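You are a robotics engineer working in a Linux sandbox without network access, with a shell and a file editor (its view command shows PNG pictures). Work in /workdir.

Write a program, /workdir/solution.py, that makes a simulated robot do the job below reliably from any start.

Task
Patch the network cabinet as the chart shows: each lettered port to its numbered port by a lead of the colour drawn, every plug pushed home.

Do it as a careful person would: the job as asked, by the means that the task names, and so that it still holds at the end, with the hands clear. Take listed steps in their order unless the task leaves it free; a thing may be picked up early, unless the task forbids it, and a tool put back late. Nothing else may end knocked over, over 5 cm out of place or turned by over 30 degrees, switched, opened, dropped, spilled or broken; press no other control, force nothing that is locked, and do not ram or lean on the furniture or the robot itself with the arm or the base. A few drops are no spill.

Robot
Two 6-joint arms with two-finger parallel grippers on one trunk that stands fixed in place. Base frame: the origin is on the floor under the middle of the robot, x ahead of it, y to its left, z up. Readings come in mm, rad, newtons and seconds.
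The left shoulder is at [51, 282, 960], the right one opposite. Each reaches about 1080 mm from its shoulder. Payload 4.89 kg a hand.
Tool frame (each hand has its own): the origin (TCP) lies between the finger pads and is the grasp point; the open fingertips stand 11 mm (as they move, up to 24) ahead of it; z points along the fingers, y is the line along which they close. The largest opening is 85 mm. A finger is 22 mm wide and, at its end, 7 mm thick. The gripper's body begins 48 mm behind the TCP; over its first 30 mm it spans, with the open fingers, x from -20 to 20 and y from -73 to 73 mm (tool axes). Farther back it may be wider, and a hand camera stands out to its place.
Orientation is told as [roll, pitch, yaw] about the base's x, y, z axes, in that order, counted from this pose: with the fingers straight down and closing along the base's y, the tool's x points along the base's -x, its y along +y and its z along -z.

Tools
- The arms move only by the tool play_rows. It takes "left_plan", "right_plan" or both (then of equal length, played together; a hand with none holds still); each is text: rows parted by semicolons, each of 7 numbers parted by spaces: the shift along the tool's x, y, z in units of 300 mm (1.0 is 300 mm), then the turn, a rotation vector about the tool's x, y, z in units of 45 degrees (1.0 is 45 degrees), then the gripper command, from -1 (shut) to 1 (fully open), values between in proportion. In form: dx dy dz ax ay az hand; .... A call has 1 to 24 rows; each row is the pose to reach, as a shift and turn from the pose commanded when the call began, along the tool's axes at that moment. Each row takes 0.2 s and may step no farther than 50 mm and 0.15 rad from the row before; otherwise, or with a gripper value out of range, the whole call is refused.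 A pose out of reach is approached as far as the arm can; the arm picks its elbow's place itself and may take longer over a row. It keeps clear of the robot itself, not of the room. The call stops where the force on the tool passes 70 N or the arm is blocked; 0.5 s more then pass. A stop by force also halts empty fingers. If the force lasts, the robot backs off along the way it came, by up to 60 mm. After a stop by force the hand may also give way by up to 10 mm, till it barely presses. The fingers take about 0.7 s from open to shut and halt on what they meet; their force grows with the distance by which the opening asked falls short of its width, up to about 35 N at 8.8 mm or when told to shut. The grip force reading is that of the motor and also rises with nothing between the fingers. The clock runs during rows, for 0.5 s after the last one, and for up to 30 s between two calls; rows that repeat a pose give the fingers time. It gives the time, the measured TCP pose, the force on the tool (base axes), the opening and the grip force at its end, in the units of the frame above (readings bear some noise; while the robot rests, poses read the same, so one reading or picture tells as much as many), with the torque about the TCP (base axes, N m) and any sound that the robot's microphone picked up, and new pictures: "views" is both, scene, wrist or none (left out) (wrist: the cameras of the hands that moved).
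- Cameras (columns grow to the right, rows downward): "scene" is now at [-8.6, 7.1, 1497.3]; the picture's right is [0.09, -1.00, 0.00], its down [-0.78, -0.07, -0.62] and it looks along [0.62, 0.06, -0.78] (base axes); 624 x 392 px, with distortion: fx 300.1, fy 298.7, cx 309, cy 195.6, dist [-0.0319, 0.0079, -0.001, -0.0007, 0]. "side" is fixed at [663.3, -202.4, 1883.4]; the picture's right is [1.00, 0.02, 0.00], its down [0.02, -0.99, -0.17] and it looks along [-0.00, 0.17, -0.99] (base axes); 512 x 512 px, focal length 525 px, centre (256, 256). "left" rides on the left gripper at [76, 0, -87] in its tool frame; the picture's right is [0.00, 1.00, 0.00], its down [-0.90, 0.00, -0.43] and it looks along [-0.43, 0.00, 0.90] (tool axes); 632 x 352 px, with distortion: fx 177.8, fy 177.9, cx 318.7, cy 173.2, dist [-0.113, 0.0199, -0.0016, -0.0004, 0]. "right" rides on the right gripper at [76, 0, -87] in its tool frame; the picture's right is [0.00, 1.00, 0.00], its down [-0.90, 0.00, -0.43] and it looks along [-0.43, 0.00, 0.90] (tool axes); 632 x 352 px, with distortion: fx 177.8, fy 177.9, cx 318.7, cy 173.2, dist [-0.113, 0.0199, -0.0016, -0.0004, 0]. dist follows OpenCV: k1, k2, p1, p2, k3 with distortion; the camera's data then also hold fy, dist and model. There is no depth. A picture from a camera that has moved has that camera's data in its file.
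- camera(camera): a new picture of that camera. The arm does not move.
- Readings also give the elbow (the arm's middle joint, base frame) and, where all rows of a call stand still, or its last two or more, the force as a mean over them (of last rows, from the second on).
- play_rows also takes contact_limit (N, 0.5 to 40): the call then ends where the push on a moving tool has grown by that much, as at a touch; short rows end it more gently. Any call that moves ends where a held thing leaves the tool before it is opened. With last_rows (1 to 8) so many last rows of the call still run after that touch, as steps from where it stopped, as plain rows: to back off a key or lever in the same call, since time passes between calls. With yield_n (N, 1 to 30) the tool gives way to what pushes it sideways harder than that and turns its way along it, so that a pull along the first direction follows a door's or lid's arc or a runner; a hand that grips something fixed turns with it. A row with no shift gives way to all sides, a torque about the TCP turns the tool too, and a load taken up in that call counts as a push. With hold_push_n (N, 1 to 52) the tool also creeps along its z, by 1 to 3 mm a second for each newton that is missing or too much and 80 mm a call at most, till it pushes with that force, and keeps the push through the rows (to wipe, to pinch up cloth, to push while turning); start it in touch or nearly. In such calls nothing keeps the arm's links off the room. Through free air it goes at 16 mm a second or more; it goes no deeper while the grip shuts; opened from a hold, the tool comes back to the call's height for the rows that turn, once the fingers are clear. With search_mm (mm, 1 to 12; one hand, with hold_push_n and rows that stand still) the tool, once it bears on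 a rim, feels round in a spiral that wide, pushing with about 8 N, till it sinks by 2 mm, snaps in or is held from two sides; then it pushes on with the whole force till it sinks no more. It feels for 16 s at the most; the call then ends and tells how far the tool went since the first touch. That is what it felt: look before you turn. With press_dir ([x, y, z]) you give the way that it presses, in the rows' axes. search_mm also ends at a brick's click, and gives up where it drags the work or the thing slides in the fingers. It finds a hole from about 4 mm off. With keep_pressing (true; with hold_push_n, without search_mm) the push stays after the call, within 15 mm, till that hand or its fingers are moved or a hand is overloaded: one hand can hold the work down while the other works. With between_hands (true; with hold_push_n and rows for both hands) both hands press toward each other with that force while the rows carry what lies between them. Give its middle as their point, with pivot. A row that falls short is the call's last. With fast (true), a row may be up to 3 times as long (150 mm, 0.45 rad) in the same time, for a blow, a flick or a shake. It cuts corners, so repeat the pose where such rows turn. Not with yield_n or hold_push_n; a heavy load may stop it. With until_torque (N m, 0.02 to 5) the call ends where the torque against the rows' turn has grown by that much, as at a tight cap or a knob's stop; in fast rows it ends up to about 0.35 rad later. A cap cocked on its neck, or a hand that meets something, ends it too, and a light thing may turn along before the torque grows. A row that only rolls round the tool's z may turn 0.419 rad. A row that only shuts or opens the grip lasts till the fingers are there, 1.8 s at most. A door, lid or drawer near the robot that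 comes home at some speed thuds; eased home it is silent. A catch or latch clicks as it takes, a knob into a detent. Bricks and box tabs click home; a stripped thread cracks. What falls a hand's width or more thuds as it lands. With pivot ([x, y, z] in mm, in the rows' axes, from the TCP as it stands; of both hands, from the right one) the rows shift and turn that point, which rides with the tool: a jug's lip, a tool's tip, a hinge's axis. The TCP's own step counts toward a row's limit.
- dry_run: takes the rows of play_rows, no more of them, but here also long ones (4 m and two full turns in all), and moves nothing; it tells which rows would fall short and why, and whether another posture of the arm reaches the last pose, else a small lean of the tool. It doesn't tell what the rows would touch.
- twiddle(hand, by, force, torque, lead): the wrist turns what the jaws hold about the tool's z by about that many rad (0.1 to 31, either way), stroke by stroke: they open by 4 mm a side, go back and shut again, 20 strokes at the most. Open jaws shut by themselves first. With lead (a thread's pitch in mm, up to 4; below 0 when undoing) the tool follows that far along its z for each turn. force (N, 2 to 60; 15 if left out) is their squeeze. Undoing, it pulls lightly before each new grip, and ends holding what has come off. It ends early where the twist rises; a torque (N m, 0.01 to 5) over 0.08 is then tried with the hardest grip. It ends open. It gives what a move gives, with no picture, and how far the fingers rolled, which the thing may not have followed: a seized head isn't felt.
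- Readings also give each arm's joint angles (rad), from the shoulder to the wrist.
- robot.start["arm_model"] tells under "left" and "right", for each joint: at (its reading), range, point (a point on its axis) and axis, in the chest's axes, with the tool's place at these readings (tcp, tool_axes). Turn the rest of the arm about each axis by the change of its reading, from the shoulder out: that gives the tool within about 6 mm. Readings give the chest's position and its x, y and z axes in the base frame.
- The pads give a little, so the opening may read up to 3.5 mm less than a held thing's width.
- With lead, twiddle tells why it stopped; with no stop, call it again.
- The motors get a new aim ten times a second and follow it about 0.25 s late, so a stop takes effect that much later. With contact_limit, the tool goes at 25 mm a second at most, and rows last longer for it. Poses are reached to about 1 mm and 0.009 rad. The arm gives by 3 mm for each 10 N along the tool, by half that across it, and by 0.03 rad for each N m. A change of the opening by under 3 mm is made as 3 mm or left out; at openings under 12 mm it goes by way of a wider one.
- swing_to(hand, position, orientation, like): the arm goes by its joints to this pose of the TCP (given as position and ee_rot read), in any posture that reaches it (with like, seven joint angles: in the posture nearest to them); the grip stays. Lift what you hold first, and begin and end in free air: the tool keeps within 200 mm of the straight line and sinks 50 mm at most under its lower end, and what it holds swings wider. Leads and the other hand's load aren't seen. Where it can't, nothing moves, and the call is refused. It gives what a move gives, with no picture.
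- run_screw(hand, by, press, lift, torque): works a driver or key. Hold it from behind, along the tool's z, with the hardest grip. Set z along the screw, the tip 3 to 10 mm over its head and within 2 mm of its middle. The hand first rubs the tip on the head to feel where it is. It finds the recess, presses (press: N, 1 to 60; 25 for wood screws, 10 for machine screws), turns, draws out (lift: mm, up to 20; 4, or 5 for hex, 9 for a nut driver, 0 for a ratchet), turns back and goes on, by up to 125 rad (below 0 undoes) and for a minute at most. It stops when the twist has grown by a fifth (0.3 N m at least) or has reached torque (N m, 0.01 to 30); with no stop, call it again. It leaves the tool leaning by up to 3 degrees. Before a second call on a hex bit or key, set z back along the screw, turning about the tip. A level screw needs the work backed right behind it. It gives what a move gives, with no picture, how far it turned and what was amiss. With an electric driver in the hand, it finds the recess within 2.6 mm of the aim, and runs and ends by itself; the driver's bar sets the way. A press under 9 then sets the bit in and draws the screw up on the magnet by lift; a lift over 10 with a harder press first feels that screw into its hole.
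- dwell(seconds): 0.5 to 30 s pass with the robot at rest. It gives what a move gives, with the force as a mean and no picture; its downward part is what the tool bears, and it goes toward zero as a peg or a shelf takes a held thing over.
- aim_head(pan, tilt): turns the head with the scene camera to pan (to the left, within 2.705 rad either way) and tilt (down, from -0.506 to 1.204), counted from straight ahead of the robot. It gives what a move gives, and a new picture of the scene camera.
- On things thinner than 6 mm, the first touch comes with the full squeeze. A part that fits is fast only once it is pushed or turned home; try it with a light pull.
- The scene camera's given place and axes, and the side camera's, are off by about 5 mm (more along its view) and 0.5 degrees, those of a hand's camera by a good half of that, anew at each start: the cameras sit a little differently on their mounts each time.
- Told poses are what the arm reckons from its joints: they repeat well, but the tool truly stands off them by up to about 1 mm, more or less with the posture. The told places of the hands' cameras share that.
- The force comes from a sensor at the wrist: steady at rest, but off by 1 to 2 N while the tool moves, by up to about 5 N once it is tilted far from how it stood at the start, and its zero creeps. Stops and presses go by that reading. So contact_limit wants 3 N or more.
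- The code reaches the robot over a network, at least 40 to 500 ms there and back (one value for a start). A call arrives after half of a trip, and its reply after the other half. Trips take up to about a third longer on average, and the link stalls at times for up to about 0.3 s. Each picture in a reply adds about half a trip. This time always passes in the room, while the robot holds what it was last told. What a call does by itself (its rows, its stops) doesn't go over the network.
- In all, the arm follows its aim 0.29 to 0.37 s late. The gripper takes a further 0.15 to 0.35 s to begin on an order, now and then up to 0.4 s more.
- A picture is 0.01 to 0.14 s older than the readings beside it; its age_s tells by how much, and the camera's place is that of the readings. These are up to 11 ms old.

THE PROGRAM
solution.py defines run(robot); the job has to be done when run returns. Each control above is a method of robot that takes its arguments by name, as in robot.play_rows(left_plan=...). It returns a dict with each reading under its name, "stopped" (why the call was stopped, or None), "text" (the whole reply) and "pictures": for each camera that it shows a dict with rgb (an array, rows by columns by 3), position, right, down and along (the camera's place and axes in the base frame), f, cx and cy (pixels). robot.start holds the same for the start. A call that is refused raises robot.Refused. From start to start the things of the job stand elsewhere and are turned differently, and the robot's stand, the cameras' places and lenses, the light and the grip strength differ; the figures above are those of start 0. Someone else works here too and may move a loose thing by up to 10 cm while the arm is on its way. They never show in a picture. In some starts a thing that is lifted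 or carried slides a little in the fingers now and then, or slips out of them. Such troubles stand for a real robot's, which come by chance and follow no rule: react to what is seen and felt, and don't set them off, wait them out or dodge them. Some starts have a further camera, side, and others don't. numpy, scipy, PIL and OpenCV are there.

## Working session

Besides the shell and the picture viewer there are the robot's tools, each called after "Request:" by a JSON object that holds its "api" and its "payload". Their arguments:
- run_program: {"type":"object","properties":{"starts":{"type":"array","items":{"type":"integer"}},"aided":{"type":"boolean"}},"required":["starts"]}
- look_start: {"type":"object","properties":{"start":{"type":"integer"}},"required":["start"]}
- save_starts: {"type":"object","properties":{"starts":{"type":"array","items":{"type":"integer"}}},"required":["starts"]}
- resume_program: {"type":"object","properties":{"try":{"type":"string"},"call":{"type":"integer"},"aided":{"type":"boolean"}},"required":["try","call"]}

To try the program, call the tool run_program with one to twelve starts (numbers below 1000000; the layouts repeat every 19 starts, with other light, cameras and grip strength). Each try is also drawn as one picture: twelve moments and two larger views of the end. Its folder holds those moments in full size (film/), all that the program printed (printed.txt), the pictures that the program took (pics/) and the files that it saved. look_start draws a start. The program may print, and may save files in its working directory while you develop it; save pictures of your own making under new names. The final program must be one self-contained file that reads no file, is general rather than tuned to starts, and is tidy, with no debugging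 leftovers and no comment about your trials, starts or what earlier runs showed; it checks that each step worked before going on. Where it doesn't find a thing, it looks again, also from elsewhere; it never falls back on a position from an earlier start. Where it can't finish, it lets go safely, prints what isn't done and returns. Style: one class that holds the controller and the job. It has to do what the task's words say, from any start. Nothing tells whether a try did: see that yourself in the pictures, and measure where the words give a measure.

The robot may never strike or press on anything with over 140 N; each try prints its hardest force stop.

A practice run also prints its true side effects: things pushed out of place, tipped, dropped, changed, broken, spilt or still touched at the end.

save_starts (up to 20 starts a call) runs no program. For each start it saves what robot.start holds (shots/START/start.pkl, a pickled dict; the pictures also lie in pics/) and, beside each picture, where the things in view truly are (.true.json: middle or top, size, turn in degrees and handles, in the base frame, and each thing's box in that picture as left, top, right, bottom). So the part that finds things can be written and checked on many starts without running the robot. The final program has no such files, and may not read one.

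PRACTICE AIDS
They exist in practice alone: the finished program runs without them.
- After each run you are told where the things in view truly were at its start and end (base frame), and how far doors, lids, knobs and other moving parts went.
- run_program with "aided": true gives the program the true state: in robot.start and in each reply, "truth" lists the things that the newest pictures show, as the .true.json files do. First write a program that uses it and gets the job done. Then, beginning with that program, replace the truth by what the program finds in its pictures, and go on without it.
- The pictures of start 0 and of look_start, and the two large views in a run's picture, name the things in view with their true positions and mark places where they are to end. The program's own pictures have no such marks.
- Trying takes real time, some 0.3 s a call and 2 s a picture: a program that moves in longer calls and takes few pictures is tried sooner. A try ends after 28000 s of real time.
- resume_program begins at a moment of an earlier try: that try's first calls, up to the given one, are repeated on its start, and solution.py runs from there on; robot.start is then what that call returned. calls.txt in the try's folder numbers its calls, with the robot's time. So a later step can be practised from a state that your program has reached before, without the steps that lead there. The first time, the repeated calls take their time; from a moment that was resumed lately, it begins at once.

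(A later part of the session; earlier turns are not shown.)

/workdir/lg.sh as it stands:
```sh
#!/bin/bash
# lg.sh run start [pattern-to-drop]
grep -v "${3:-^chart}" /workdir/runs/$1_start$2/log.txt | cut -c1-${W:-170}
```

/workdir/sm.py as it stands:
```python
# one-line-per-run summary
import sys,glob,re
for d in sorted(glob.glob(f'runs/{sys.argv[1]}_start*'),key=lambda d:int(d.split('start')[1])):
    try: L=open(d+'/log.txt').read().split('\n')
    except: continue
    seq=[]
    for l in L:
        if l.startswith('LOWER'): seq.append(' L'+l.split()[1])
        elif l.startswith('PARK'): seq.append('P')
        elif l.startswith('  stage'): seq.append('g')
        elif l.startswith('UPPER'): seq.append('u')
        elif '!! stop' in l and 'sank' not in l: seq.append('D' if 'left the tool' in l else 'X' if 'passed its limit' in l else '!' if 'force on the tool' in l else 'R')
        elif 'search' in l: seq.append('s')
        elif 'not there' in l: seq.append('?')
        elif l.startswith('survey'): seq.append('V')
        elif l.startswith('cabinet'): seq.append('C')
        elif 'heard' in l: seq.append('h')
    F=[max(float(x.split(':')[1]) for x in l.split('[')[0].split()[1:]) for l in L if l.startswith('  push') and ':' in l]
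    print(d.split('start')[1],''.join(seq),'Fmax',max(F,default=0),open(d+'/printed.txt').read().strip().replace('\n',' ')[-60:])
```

Request:
{"api": "run_program", "payload": {"starts": [20,21,22,28,31,34,23,25,27,35,36,37]}}

```text
start 20: the program ran to its end; ended at 1436 s after 593 calls; force stops 0; side effects: none; picture: runs/010_start20/film.png
truly, at the start (base frame, mm): blue patch lead middle [394.0, -149.0, 745.0]; blue plug middle [493.0, -128.0, 748.0], turned -65.0 degrees; blue plug middle [474.0, -88.0, 748.0], turned -65.0 degrees; yellow patch lead middle [854.0, -40.0, 751.0]; yellow plug middle [766.0, -86.0, 748.0], turned 105.0 degrees; yellow plug middle [755.0, -44.0, 748.0], turned 105.0 degrees; blue patch lead middle [447.0, -73.0, 752.0]; blue plug middle [542.0, -47.0, 748.0], turned -64.0 degrees; blue plug middle [522.0, -8.0, 748.0], turned -64.0 degrees; green patch lead middle [942.0, -60.0, 745.0]; green plug middle [841.0, -60.0, 748.0], turned 77.0 degrees; green plug middle [850.0, -17.0, 748.0], turned 77.0 degrees; red patch lead middle [344.0, -1.0, 745.0]; red plug middle [441.0, -29.0, 748.0], turned -93.0 degrees; red plug middle [444.0, 15.0, 748.0], turned -93.0 degrees; yellow patch lead middle [970.0, 54.0, 745.0]
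truly, at the end (base frame, mm): blue patch lead middle [594.0, -29.0, 797.0]; blue plug middle [555.0, 86.0, 832.0], turned 8.0 degrees; blue plug middle [622.0, 29.0, 777.0], turned 5.0 degrees; yellow patch lead middle [556.0, -28.0, 797.0]; yellow plug middle [584.0, 90.0, 832.0], turned 6.0 degrees; yellow plug middle [564.0, 21.0, 777.0], turned 9.0 degrees; blue patch lead middle [634.0, -22.0, 785.0]; blue plug middle [615.0, 94.0, 832.0], turned 9.0 degrees; blue plug middle [593.0, 24.0, 777.0], turned 8.0 degrees; green patch lead middle [695.0, -12.0, 788.0]; green plug middle [682.0, 36.0, 777.0], turned 5.0 degrees; green plug middle [645.0, 97.0, 832.0], turned 9.0 degrees; red patch lead middle [699.0, -11.0, 785.0]; red plug middle [673.0, 101.0, 832.0], turned 5.0 degrees; red plug middle [653.0, 32.0, 777.0], turned 8.0 degrees; yellow patch lead middle [768.0, 0.0, 787.0]
16 1435.5

start 21: the program ran to its end; ended at 1213 s after 507 calls; force stops 0; side effects: none; picture: runs/010_start21/film.png
truly, at the start (base frame, mm): blue patch lead middle [451.0, -136.0, 745.0]; blue plug middle [546.0, -150.0, 748.0], turned -96.0 degrees; blue plug middle [551.0, -106.0, 748.0], turned -97.0 degrees; yellow patch lead middle [998.0, -187.0, 744.0]; yellow plug middle [906.0, -147.0, 748.0], turned 54.0 degrees; yellow plug middle [932.0, -112.0, 748.0], turned 54.0 degrees; blue patch lead middle [334.0, -121.0, 745.0]; blue plug middle [434.0, -104.0, 748.0], turned -68.0 degrees; blue plug middle [417.0, -63.0, 748.0], turned -68.0 degrees; green patch lead middle [887.0, -79.0, 745.0]; green plug middle [784.0, -99.0, 748.0], turned 71.0 degrees; green plug middle [799.0, -58.0, 748.0], turned 70.0 degrees; red patch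 lead middle [325.0, -2.0, 745.0]; red plug middle [425.0, -19.0, 748.0], turned -87.0 degrees; red plug middle [423.0, 25.0, 748.0], turned -87.0 degrees; yellow patch lead middle [955.0, 18.0, 745.0]
truly, at the end (base frame, mm): blue patch lead middle [589.0, -40.0, 775.0]; blue plug middle [582.0, 68.0, 832.0], turned -3.0 degrees; blue plug middle [547.0, 6.0, 777.0], turned -5.0 degrees; yellow patch lead middle [998.0, -187.0, 744.0]; yellow plug middle [906.0, -147.0, 748.0], turned 54.0 degrees; yellow plug middle [932.0, -112.0, 748.0], turned 54.0 degrees; blue patch lead middle [567.0, -42.0, 814.0]; blue plug middle [523.0, 73.0, 832.0], turned -3.0 degrees; blue plug middle [577.0, 4.0, 777.0], turned -6.0 degrees; green patch lead middle [672.0, -24.0, 799.0]; green plug middle [637.0, 0.0, 777.0], turned -6.0 degrees; green plug middle [613.0, 66.0, 832.0], turned -2.0 degrees; red patch lead middle [645.0, -52.0, 784.0]; red plug middle [642.0, 64.0, 832.0], turned -2.0 degrees; red plug middle [608.0, 1.0, 777.0], turned -2.0 degrees; yellow patch lead middle [497.0, -38.0, 805.0]
Not done: H to 7 (red).
Not done: F to 8 (yellow).
12 1213.2

start 22: the program ran to its end; ended at 1309 s after 572 calls; force stops 0; side effects: none; picture: runs/010_start22/film.png
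truly, at the start (base frame, mm): blue patch lead middle [448.0, -50.0, 745.0]; blue plug middle [549.0, -45.0, 748.0], turned -75.0 degrees; blue plug middle [537.0, -2.0, 748.0], turned -75.0 degrees; yellow patch lead middle [898.0, -28.0, 745.0]; yellow plug middle [800.0, -52.0, 748.0], turned 91.0 degrees; yellow plug middle [799.0, -8.0, 748.0], turned 91.0 degrees; blue patch lead middle [281.0, 9.0, 745.0]; blue plug middle [381.0, -10.0, 748.0], turned -88.0 degrees; blue plug middle [379.0, 34.0, 748.0], turned -88.0 degrees; green patch lead middle [977.0, -23.0, 746.0]; green plug middle [876.0, -27.0, 748.0], turned 79.0 degrees; green plug middle [883.0, 17.0, 748.0], turned 80.0 degrees; red patch lead middle [336.0, 89.0, 745.0]; red plug middle [435.0, 67.0, 748.0], turned -90.0 degrees; red plug middle [435.0, 111.0, 748.0], turned -90.0 degrees; yellow patch lead middle [964.0, 70.0, 745.0]
truly, at the end (base frame, mm): blue patch lead middle [623.0, 30.0, 774.0]; blue plug middle [605.0, 136.0, 832.0], turned 8.0 degrees; blue plug middle [587.0, 67.0, 777.0], turned 9.0 degrees; yellow patch lead middle [541.0, 23.0, 783.0]; yellow plug middle [575.0, 131.0, 832.0], turned 8.0 degrees; yellow plug middle [558.0, 62.0, 777.0], turned 12.0 degrees; blue patch lead middle [570.0, 14.0, 807.0]; blue plug middle [546.0, 125.0, 832.0], turned 11.0 degrees; blue plug middle [617.0, 72.0, 777.0], turned 9.0 degrees; green patch lead middle [703.0, 41.0, 800.0]; green plug middle [676.0, 83.0, 777.0], turned 10.0 degrees; green plug middle [635.0, 142.0, 832.0], turned 12.0 degrees; red patch lead middle [779.0, 50.0, 784.0]; red plug middle [752.0, 163.0, 832.0], turned 10.0 degrees; red plug middle [734.0, 94.0, 777.0], turned 8.0 degrees; yellow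 patch lead middle [731.0, 38.0, 797.0]
16 1309.2

start 28: the program ran to its end; ended at 1884 s after 713 calls; force stops 0; side effects: none; picture: runs/010_start28/film.png
truly, at the start (base frame, mm): blue patch lead middle [468.0, -98.0, 745.0]; blue plug middle [560.0, -80.0, 748.0], turned -78.0 degrees; blue plug middle [551.0, -37.0, 748.0], turned -78.0 degrees; yellow patch lead middle [953.0, 3.0, 746.0]; yellow plug middle [866.0, -61.0, 748.0], turned 116.0 degrees; yellow plug middle [861.0, -13.0, 748.0], turned 119.0 degrees; blue patch lead middle [385.0, -41.0, 745.0]; blue plug middle [485.0, -53.0, 748.0], turned -84.0 degrees; blue plug middle [481.0, -9.0, 748.0], turned -84.0 degrees; green patch lead middle [980.0, 70.0, 745.0]; green plug middle [895.0, 27.0, 748.0], turned 98.0 degrees; green plug middle [874.0, 64.0, 748.0], turned 105.0 degrees; red patch lead middle [308.0, 16.0, 745.0]; red plug middle [408.0, 30.0, 748.0], turned -69.0 degrees; red plug middle [392.0, 72.0, 748.0], turned -69.0 degrees; yellow patch lead middle [965.0, 131.0, 745.0]
truly, at the end (base frame, mm): blue patch lead middle [651.0, 18.0, 772.0]; blue plug middle [607.0, 104.0, 832.0], turned 12.0 degrees; blue plug middle [593.0, 33.0, 777.0], turned 11.0 degrees; yellow patch lead middle [552.0, -14.0, 786.0]; yellow plug middle [578.0, 96.0, 832.0], turned 11.0 degrees; yellow plug middle [565.0, 27.0, 777.0], turned 15.0 degrees; blue patch lead middle [632.0, 5.0, 826.0]; blue plug middle [550.0, 89.0, 832.0], turned 16.0 degrees; blue plug middle [622.0, 40.0, 777.0], turned 11.0 degrees; green patch lead middle [801.0, -26.0, 752.0]; green plug middle [873.0, 36.0, 749.0], turned 40.0 degrees; green plug middle [775.0, 69.0,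 749.0], turned 159.0 degrees; red patch lead middle [729.0, 56.0, 786.0]; red plug middle [668.0, 115.0, 832.0], turned 16.0 degrees; red plug middle [652.0, 47.0, 777.0], turned 16.0 degrees; yellow patch lead middle [965.0, 131.0, 745.0]
Not done: G to 6 (green).
Not done: H to 7 (red).
Not done: F to 8 (yellow).
10 1883.9

start 31: the program ran to its end; ended at 1254 s after 557 calls; force stops 0; side effects: none; picture: runs/010_start31/film.png
truly, at the start (base frame, mm): blue patch lead middle [433.0, -24.0, 745.0]; blue plug middle [505.0, -95.0, 748.0], turned -122.0 degrees; blue plug middle [529.0, -58.0, 748.0], turned -122.0 degrees; yellow patch lead middle [787.0, -283.0, 745.0]; yellow plug middle [708.0, -222.0, 748.0], turned 42.0 degrees; yellow plug middle [741.0, -192.0, 748.0], turned 42.0 degrees; blue patch lead middle [526.0, 72.0, 751.0]; blue plug middle [565.0, -19.0, 748.0], turned -145.0 degrees; blue plug middle [602.0, 6.0, 748.0], turned -145.0 degrees; green patch lead middle [897.0, -326.0, 745.0]; green plug middle [817.0, -264.0, 748.0], turned 40.0 degrees; green plug middle [851.0, -236.0, 748.0], turned 40.0 degrees; red patch lead middle [417.0, 150.0, 745.0]; red plug middle [490.0, 80.0, 748.0], turned -121.0 degrees; red plug middle [513.0, 118.0, 748.0], turned -121.0 degrees; yellow patch lead middle [973.0, -253.0, 747.0]
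truly, at the end (base frame, mm): blue patch lead middle [619.0, -42.0, 813.0]; blue plug middle [658.0, -4.0, 777.0], turned -36.0 degrees; blue plug middle [721.0, 29.0, 832.0], turned -40.0 degrees; yellow patch lead middle [591.0, -11.0, 807.0]; yellow plug middle [697.0, 48.0, 832.0], turned -40.0 degrees; yellow plug middle [634.0, 15.0, 777.0], turned -37.0 degrees; blue patch lead middle [658.0, -57.0, 804.0]; blue plug middle [675.0, 66.0, 832.0], turned -36.0 degrees; blue plug middle [680.0, -22.0, 777.0], turned -40.0 degrees; green patch lead middle [704.0, -105.0, 795.0]; green plug middle [728.0, -59.0, 777.0], turned -40.0 degrees; green plug middle [745.0, 10.0, 832.0], turned -36.0 degrees; red patch lead middle [701.0, -105.0, 793.0]; red plug middle [768.0, -8.0, 832.0], turned -40.0 degrees; red plug middle [704.0, -40.0, 777.0], turned -39.0 degrees; yellow patch lead middle [738.0, -139.0, 805.0]
16 1253.8

start 34: the program ran to its end; ended at 561 s after 228 calls; force stops 0; side effects: none; picture: runs/010_start34/film.png
truly, at the start (base frame, mm): blue patch lead middle [451.0, -152.0, 745.0]; blue plug middle [552.0, -160.0, 748.0], turned -82.0 degrees; blue plug middle [545.0, -117.0, 748.0], turned -82.0 degrees; yellow patch lead middle [970.0, -168.0, 745.0]; yellow plug middle [869.0, -170.0, 748.0], turned 79.0 degrees; yellow plug middle [878.0, -127.0, 748.0], turned 79.0 degrees; blue patch lead middle [313.0, -113.0, 745.0]; blue plug middle [414.0, -119.0, 748.0], turned -82.0 degrees; blue plug middle [407.0, -75.0, 748.0], turned -80.0 degrees; green patch lead middle [799.0, -10.0, 745.0]; green plug middle [738.0, -91.0, 748.0], turned 131.0 degrees; green plug middle [709.0, -58.0, 748.0], turned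 131.0 degrees; red patch lead middle [327.0, -39.0, 745.0]; red plug middle [429.0, -31.0, 748.0], turned -72.0 degrees; red plug middle [414.0, 11.0, 748.0], turned -73.0 degrees; yellow patch lead middle [982.0, 33.0, 745.0]
truly, at the end (base frame, mm): blue patch lead middle [451.0, -152.0, 745.0]; blue plug middle [552.0, -160.0, 748.0], turned -82.0 degrees; blue plug middle [545.0, -117.0, 748.0], turned -82.0 degrees; yellow patch lead middle [970.0, -168.0, 745.0]; yellow plug middle [869.0, -170.0, 748.0], turned 79.0 degrees; yellow plug middle [878.0, -127.0, 748.0], turned 79.0 degrees; blue patch lead middle [313.0, -113.0, 745.0]; blue plug middle [414.0, -119.0, 748.0], turned -82.0 degrees; blue plug middle [407.0, -75.0, 748.0], turned -80.0 degrees; green patch lead middle [666.0, -143.0, 751.0]; green plug middle [630.0, -14.0, 777.0], turned -11.0 degrees; green plug middle [718.0, -112.0, 750.0], turned 30.0 degrees; red patch lead middle [327.0, -39.0, 745.0]; red plug middle [429.0, -31.0, 748.0], turned -72.0 degrees; red plug middle [414.0, 11.0, 748.0], turned -73.0 degrees; yellow patch lead middle [982.0, 33.0, 745.0]
Not done: D to 5 (green).
Not done: G to 6 (green).
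Not done: H to 7 (red).
Not done: F to 8 (yellow).
Not done: E to 4 (red).
Not done: A to 3 (blue).
Not done: C to 2 (blue).
Not done: B to 1 (yellow).
1 560.6

start 23: the program ran to its end; ended at 1527 s after 571 calls; force stops 0; side effects: none; picture: runs/010_start23/film.png
truly, at the start (base frame, mm): blue patch lead middle [341.0, -160.0, 745.0]; blue plug middle [442.0, -162.0, 748.0], turned -79.0 degrees; blue plug middle [434.0, -119.0, 748.0], turned -79.0 degrees; yellow patch lead middle [922.0, -77.0, 750.0]; yellow plug middle [843.0, -137.0, 748.0], turned 115.0 degrees; yellow plug middle [824.0, -97.0, 748.0], turned 115.0 degrees; blue patch lead middle [444.0, -130.0, 750.0]; blue plug middle [544.0, -130.0, 748.0], turned -78.0 degrees; blue plug middle [535.0, -87.0, 748.0], turned -78.0 degrees; green patch lead middle [1003.0, -68.0, 745.0]; green plug middle [904.0, -45.0, 748.0], turned 64.0 degrees; green plug middle [924.0, -5.0, 748.0], turned 64.0 degrees; red patch lead middle [313.0, -15.0, 745.0]; red plug middle [414.0, -15.0, 748.0], turned -77.0 degrees; red plug middle [405.0, 28.0, 748.0], turned -77.0 degrees; yellow patch lead middle [947.0, 36.0, 745.0]
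truly, at the end (base frame, mm): blue patch lead middle [607.0, -100.0, 796.0]; blue plug middle [534.0, 1.0, 832.0], turned 16.0 degrees; blue plug middle [607.0, -48.0, 777.0], turned 12.0 degrees; yellow patch lead middle [546.0, -110.0, 792.0]; yellow plug middle [563.0, 8.0, 832.0], turned 12.0 degrees; yellow plug middle [550.0, -62.0, 777.0], turned 16.0 degrees; blue patch lead middle [630.0, -99.0, 791.0]; blue plug middle [593.0, 15.0, 832.0], turned 16.0 degrees; blue plug middle [579.0, -55.0, 777.0], turned 16.0 degrees; green patch lead middle [683.0, -84.0, 794.0]; green plug middle [665.0, -34.0, 777.0], turned 12.0 degrees; green plug middle [622.0, 21.0, 832.0], turned 16.0 degrees; red patch lead middle [689.0, -78.0, 785.0]; red plug middle [651.0, 30.0, 832.0], turned 16.0 degrees; red plug middle [637.0, -41.0, 777.0], turned 15.0 degrees; yellow patch lead middle [364.0, -202.0, 745.0]
Not done: H to 7 (red).
Not done: F to 8 (yellow).
12 1526.6

start 25: the program ran to its end; ended at 2697 s after 978 calls; force stops 0; side effects: none; picture: runs/010_start25/film.png
truly, at the start (base frame, mm): blue patch lead middle [395.0, -98.0, 745.0]; blue plug middle [477.0, -158.0, 748.0], turned -113.0 degrees; blue plug middle [495.0, -118.0, 748.0], turned -113.0 degrees; yellow patch lead middle [896.0, -202.0, 746.0]; yellow plug middle [796.0, -221.0, 748.0], turned 88.0 degrees; yellow plug middle [799.0, -177.0, 748.0], turned 88.0 degrees; blue patch lead middle [289.0, -58.0, 745.0]; blue plug middle [384.0, -94.0, 748.0], turned -97.0 degrees; blue plug middle [391.0, -51.0, 748.0], turned -98.0 degrees; green patch lead middle [974.0, -177.0, 745.0]; green plug middle [879.0, -144.0, 748.0], turned 56.0 degrees; green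 plug middle [901.0, -106.0, 748.0], turned 58.0 degrees; red patch lead middle [323.0, 8.0, 745.0]; red plug middle [419.0, -22.0, 748.0], turned -95.0 degrees; red plug middle [423.0, 22.0, 748.0], turned -95.0 degrees; yellow patch lead middle [938.0, -60.0, 745.0]
truly, at the end (base frame, mm): blue patch lead middle [595.0, -121.0, 774.0]; blue plug middle [589.0, -14.0, 832.0], turned 1.0 degrees; blue plug middle [562.0, -81.0, 777.0], turned 1.0 degrees; yellow patch lead middle [526.0, -135.0, 810.0]; yellow plug middle [559.0, -15.0, 832.0], turned 1.0 degrees; yellow plug middle [534.0, -82.0, 777.0], turned 5.0 degrees; blue patch lead middle [564.0, -134.0, 815.0]; blue plug middle [529.0, -17.0, 832.0], turned 4.0 degrees; blue plug middle [593.0, -78.0, 777.0], turned 3.0 degrees; green patch lead middle [663.0, -127.0, 796.0]; green plug middle [620.0, -12.0, 832.0], turned -174.0 degrees; green plug middle [652.0, -76.0, 777.0], turned -179.0 degrees; red patch lead middle [665.0, -126.0, 792.0]; red plug middle [648.0, -10.0, 832.0], turned 1.0 degrees; red plug middle [623.0, -76.0, 777.0], turned 4.0 degrees; yellow patch lead middle [713.0, -127.0, 815.0]
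16 2697.1

start 27: the program ran to its end; ended at 921 s after 384 calls; force stops 0; side effects: none; picture: runs/010_start27/film.png
truly, at the start (base frame, mm): blue patch lead middle [388.0, -153.0, 745.0]; blue plug middle [484.0, -122.0, 748.0], turned -59.0 degrees; blue plug middle [462.0, -84.0, 748.0], turned -59.0 degrees; yellow patch lead middle [993.0, -138.0, 744.0]; yellow plug middle [898.0, -104.0, 748.0], turned 58.0 degrees; yellow plug middle [922.0, -67.0, 748.0], turned 58.0 degrees; blue patch lead middle [288.0, -63.0, 745.0]; blue plug middle [390.0, -57.0, 748.0], turned -75.0 degrees; blue plug middle [376.0, -16.0, 748.0], turned -75.0 degrees; green patch lead middle [812.0, -61.0, 745.0]; green plug middle [724.0, -111.0, 748.0], turned 107.0 degrees; green plug middle [711.0, -69.0, 748.0], turned 107.0 degrees; red patch lead middle [423.0, -37.0, 745.0]; red plug middle [522.0, -18.0, 748.0], turned -66.0 degrees; red plug middle [504.0, 23.0, 748.0], turned -66.0 degrees; yellow patch lead middle [914.0, 8.0, 745.0]
truly, at the end (base frame, mm): blue patch lead middle [388.0, -153.0, 745.0]; blue plug middle [484.0, -122.0, 748.0], turned -59.0 degrees; blue plug middle [462.0, -84.0, 748.0], turned -59.0 degrees; yellow patch lead middle [988.0, -139.0, 743.0]; yellow plug middle [899.0, -105.0, 748.0], turned 56.0 degrees; yellow plug middle [906.0, -80.0, 748.0], turned 65.0 degrees; blue patch lead middle [404.0, -71.0, 746.0]; blue plug middle [495.0, -18.0, 748.0], turned -44.0 degrees; blue plug middle [429.0, 35.0, 748.0], turned -25.0 degrees; green patch lead middle [961.0, -35.0, 750.0]; green plug middle [917.0, 59.0, 750.0], turned -131.0 degrees; green plug middle [892.0, 27.0, 751.0], turned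 -152.0 degrees; red patch lead middle [856.0, 62.0, 778.0]; red plug middle [783.0, 110.0, 812.0], turned 73.0 degrees; red plug middle [796.0, 84.0, 819.0], turned 46.0 degrees; yellow patch lead middle [1029.0, -88.0, 746.0]
Not done: E to 4 (red).
Not done: D to 5 (green).
Not done: A to 3 (blue).
Not done: C to 2 (blue).
Not done: B to 1 (yellow).
Not done: G to 6 (green).
Not done: H to 7 (red).
Not done: F to 8 (yellow).
0 920.8

start 35: the program ran to its end; ended at 1264 s after 524 calls; force stops 0; side effects: none; picture: runs/010_start35/film.png
truly, at the start (base frame, mm): blue patch lead middle [320.0, -117.0, 745.0]; blue plug middle [419.0, -142.0, 748.0], turned -91.0 degrees; blue plug middle [419.0, -98.0, 748.0], turned -91.0 degrees; yellow patch lead middle [996.0, -188.0, 745.0]; yellow plug middle [895.0, -188.0, 748.0], turned 78.0 degrees; yellow plug middle [905.0, -145.0, 748.0], turned 77.0 degrees; blue patch lead middle [440.0, -72.0, 745.0]; blue plug middle [543.0, -90.0, 748.0], turned -72.0 degrees; blue plug middle [530.0, -48.0, 748.0], turned -72.0 degrees; green patch lead middle [873.0, -119.0, 745.0]; green plug middle [768.0, -121.0, 748.0], turned 58.0 degrees; green plug middle [792.0, -83.0, 748.0], turned 58.0 degrees; red patch lead middle [327.0, 80.0, 746.0]; red plug middle [404.0, 23.0, 748.0], turned -112.0 degrees; red plug middle [428.0, 54.0, 748.0], turned -111.0 degrees; yellow patch lead middle [976.0, -20.0, 745.0]
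truly, at the end (base frame, mm): blue patch lead middle [551.0, -49.0, 798.0]; blue plug middle [545.0, 75.0, 832.0], turned -13.0 degrees; blue plug middle [588.0, -2.0, 777.0], turned -15.0 degrees; yellow patch lead middle [996.0, -188.0, 745.0]; yellow plug middle [895.0, -188.0, 748.0], turned 77.0 degrees; yellow plug middle [905.0, -145.0, 748.0], turned 77.0 degrees; blue patch lead middle [567.0, -58.0, 794.0]; blue plug middle [604.0, 61.0, 832.0], turned -11.0 degrees; blue plug middle [559.0, 5.0, 777.0], turned -12.0 degrees; green patch lead middle [679.0, -10.0, 809.0]; green plug middle [647.0, -16.0, 777.0], turned -12.0 degrees; green plug middle [633.0, 55.0, 832.0], turned -12.0 degrees; red patch lead middle [634.0, -65.0, 777.0]; red plug middle [662.0, 47.0, 831.0], turned -11.0 degrees; red plug middle [617.0, -9.0, 777.0], turned -15.0 degrees; yellow patch lead middle [500.0, -26.0, 801.0]
Not done: H to 7 (red).
Not done: F to 8 (yellow).
12 1263.7

start 36: the program ran to its end; ended at 1170 s after 520 calls; force stops 0; side effects: none; picture: runs/010_start36/film.png
truly, at the start (base frame, mm): blue patch lead middle [346.0, -143.0, 745.0]; blue plug middle [437.0, -186.0, 748.0], turned -102.0 degrees; blue plug middle [447.0, -143.0, 748.0], turned -102.0 degrees; yellow patch lead middle [922.0, -206.0, 745.0]; yellow plug middle [821.0, -208.0, 748.0], turned 78.0 degrees; yellow plug middle [830.0, -165.0, 748.0], turned 78.0 degrees; blue patch lead middle [265.0, -42.0, 745.0]; blue plug middle [356.0, -87.0, 748.0], turned -103.0 degrees; blue plug middle [366.0, -44.0, 748.0], turned -103.0 degrees; green patch lead middle [943.0, -120.0, 745.0]; green plug middle [843.0, -133.0, 748.0], turned 85.0 degrees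; green plug middle [847.0, -89.0, 748.0], turned 85.0 degrees; red patch lead middle [358.0, 1.0, 745.0]; red plug middle [432.0, -70.0, 748.0], turned -114.0 degrees; red plug middle [450.0, -30.0, 748.0], turned -114.0 degrees; yellow patch lead middle [978.0, -36.0, 745.0]
truly, at the end (base frame, mm): blue patch lead middle [599.0, -141.0, 792.0]; blue plug middle [603.0, -22.0, 832.0], turned -5.0 degrees; blue plug middle [566.0, -83.0, 777.0], turned -5.0 degrees; yellow patch lead middle [515.0, -127.0, 807.0]; yellow plug middle [572.0, -18.0, 832.0], turned -8.0 degrees; yellow plug middle [536.0, -79.0, 777.0], turned -6.0 degrees; blue patch lead middle [576.0, -136.0, 804.0]; blue plug middle [544.0, -15.0, 832.0], turned -5.0 degrees; blue plug middle [594.0, -86.0, 777.0], turned -9.0 degrees; green patch lead middle [656.0, -146.0, 795.0]; green plug middle [654.0, -95.0, 777.0], turned -9.0 degrees; green plug middle [633.0, -25.0, 832.0], turned -5.0 degrees; red patch lead middle [658.0, -145.0, 792.0]; red plug middle [662.0, -29.0, 832.0], turned -8.0 degrees; red plug middle [625.0, -90.0, 777.0], turned -5.0 degrees; yellow patch lead middle [700.0, -155.0, 801.0]
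16 1169.5

start 37: the program ran to its end; ended at 1716 s after 729 calls; force stops 0; side effects: none; picture: runs/010_start37/film.png
truly, at the start (base frame, mm): blue patch lead middle [425.0, -123.0, 745.0]; blue plug middle [507.0, -146.0, 748.0], turned -118.0 degrees; blue plug middle [528.0, -107.0, 748.0], turned -118.0 degrees; yellow patch lead middle [865.0, -70.0, 745.0]; yellow plug middle [768.0, -97.0, 748.0], turned 93.0 degrees; yellow plug middle [766.0, -53.0, 748.0], turned 93.0 degrees; blue patch lead middle [304.0, -76.0, 745.0]; blue plug middle [402.0, -103.0, 748.0], turned -93.0 degrees; blue plug middle [404.0, -59.0, 748.0], turned -93.0 degrees; green patch lead middle [950.0, -97.0, 746.0]; green plug middle [851.0, -119.0, 748.0], turned 90.0 degrees; green plug middle [852.0, -75.0, 748.0], turned 90.0 degrees; red patch lead middle [330.0, 1.0, 745.0]; red plug middle [429.0, -12.0, 748.0], turned -85.0 degrees; red plug middle [426.0, 31.0, 748.0], turned -85.0 degrees; yellow patch lead middle [950.0, -14.0, 745.0]
truly, at the end (base frame, mm): blue patch lead middle [606.0, 2.0, 782.0]; blue plug middle [592.0, 88.0, 832.0], turned -5.0 degrees; blue plug middle [557.0, 26.0, 777.0], turned -6.0 degrees; yellow patch lead middle [552.0, -23.0, 776.0]; yellow plug middle [527.0, 28.0, 777.0], turned -6.0 degrees; yellow plug middle [563.0, 90.0, 832.0], turned -3.0 degrees; blue patch lead middle [521.0, -13.0, 797.0]; blue plug middle [533.0, 92.0, 832.0], turned -5.0 degrees; blue plug middle [587.0, 23.0, 777.0], turned -6.0 degrees; green patch lead middle [648.0, -35.0, 796.0]; green plug middle [646.0, 18.0, 777.0], turned -6.0 degrees; green plug middle [623.0, 85.0, 832.0], turned -4.0 degrees; red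 patch lead middle [654.0, -35.0, 792.0]; red plug middle [653.0, 83.0, 832.0], turned -3.0 degrees; red plug middle [617.0, 21.0, 777.0], turned -6.0 degrees; yellow patch lead middle [308.0, -93.0, 746.0]
Not done: H to 7 (red).
Not done: F to 8 (yellow).
12 1715.5
```

```bash
cd /workdir; python3 sm.py 010 | cut -c1-200
```

```text
20 CV L1u L2u L3u L0g L0u L4u L5u L6P! L6g! L6g L6u L7u Fmax 18.0 16 1435.5
21 CV L1u L2u L3u L4u L5u L0u L6!! L6!! L6!! L6RR L6RR L6!! L6!! L6!! Fmax 17.0 Not done: H to 7 (red). Not done: F to 8 (yellow). 12 1213.2
22 CV L1u L0hu L2u L3g! L3u L4g! L4u L5u! L6Pu L7u Fmax 27.0 16 1309.2
23 CV L1g L1u L2u L0u L3u L4u L5u L6PRR L6!! L6C!! L6RRR L6RR L6RR L6!! L6RR Fmax 28.0 Not done: H to 7 (red). Not done: F to 8 (yellow). 12 1526.6
25 CV L1! L1g L1g L1g L1uuuu L2u L0u L3u L4uuusu L5? L5? L5? L5g L5uuu L6Pg L6!!!!!!!!!!!!!!!! L6! L6g L6 L6g L6! L6su L7Cu Fmax 33.0 16 2697.1
27 CV L3su L4g L4!!!!!!!!!!!!!!!! L4Cg!!!!!!!!!!!!!!!!! L4CC!! L4g!! L4!!!!!!!!!!!!!!!!! L4CP!h!!!h!s! L4g Fmax 26.0 . Not done: H to 7 (red). Not done: F to 8 (yellow). 0 920.8
28 CV L1g L1su L2u L3us L0hu L4 L4!!!!!!!! L4! L4!! L4!!!!!!! L4P!g! L4Pu L5g L5g! L5hV? L5? L5!g L5g L5g L5g Fmax 29.0 Not done: H to 7 (red). Not done: F to 8 (yellow). 10 1883.9
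31 CV L2g! L2u L1su L0u L3su L4u L5uu L6Pu L7u Fmax 24.0 16 1253.8
34 CV L4!! L4Cuuuuuuuu Fmax 22.0  Not done: C to 2 (blue). Not done: B to 1 (yellow). 1 560.6
35 CV L1u L2u L3u L4u L5g L5u L0u L6! L6!! L6! L6!! L6!! L6! L6!! L6 Fmax 22.0 Not done: H to 7 (red). Not done: F to 8 (yellow). 12 1263.7
36 CV L1u L2u L3u L4u L0u L5u L6g L6u L7u Fmax 22.0 16 1169.5
37 CV L0u L1u L2 L2g L2uu L3u L4u L5u L6P L6VVVV L6 L6VVVV L6 L6 L6 L6VVVV Fmax 20.0 Not done: H to 7 (red). Not done: F to 8 (yellow). 12 1715.5
```

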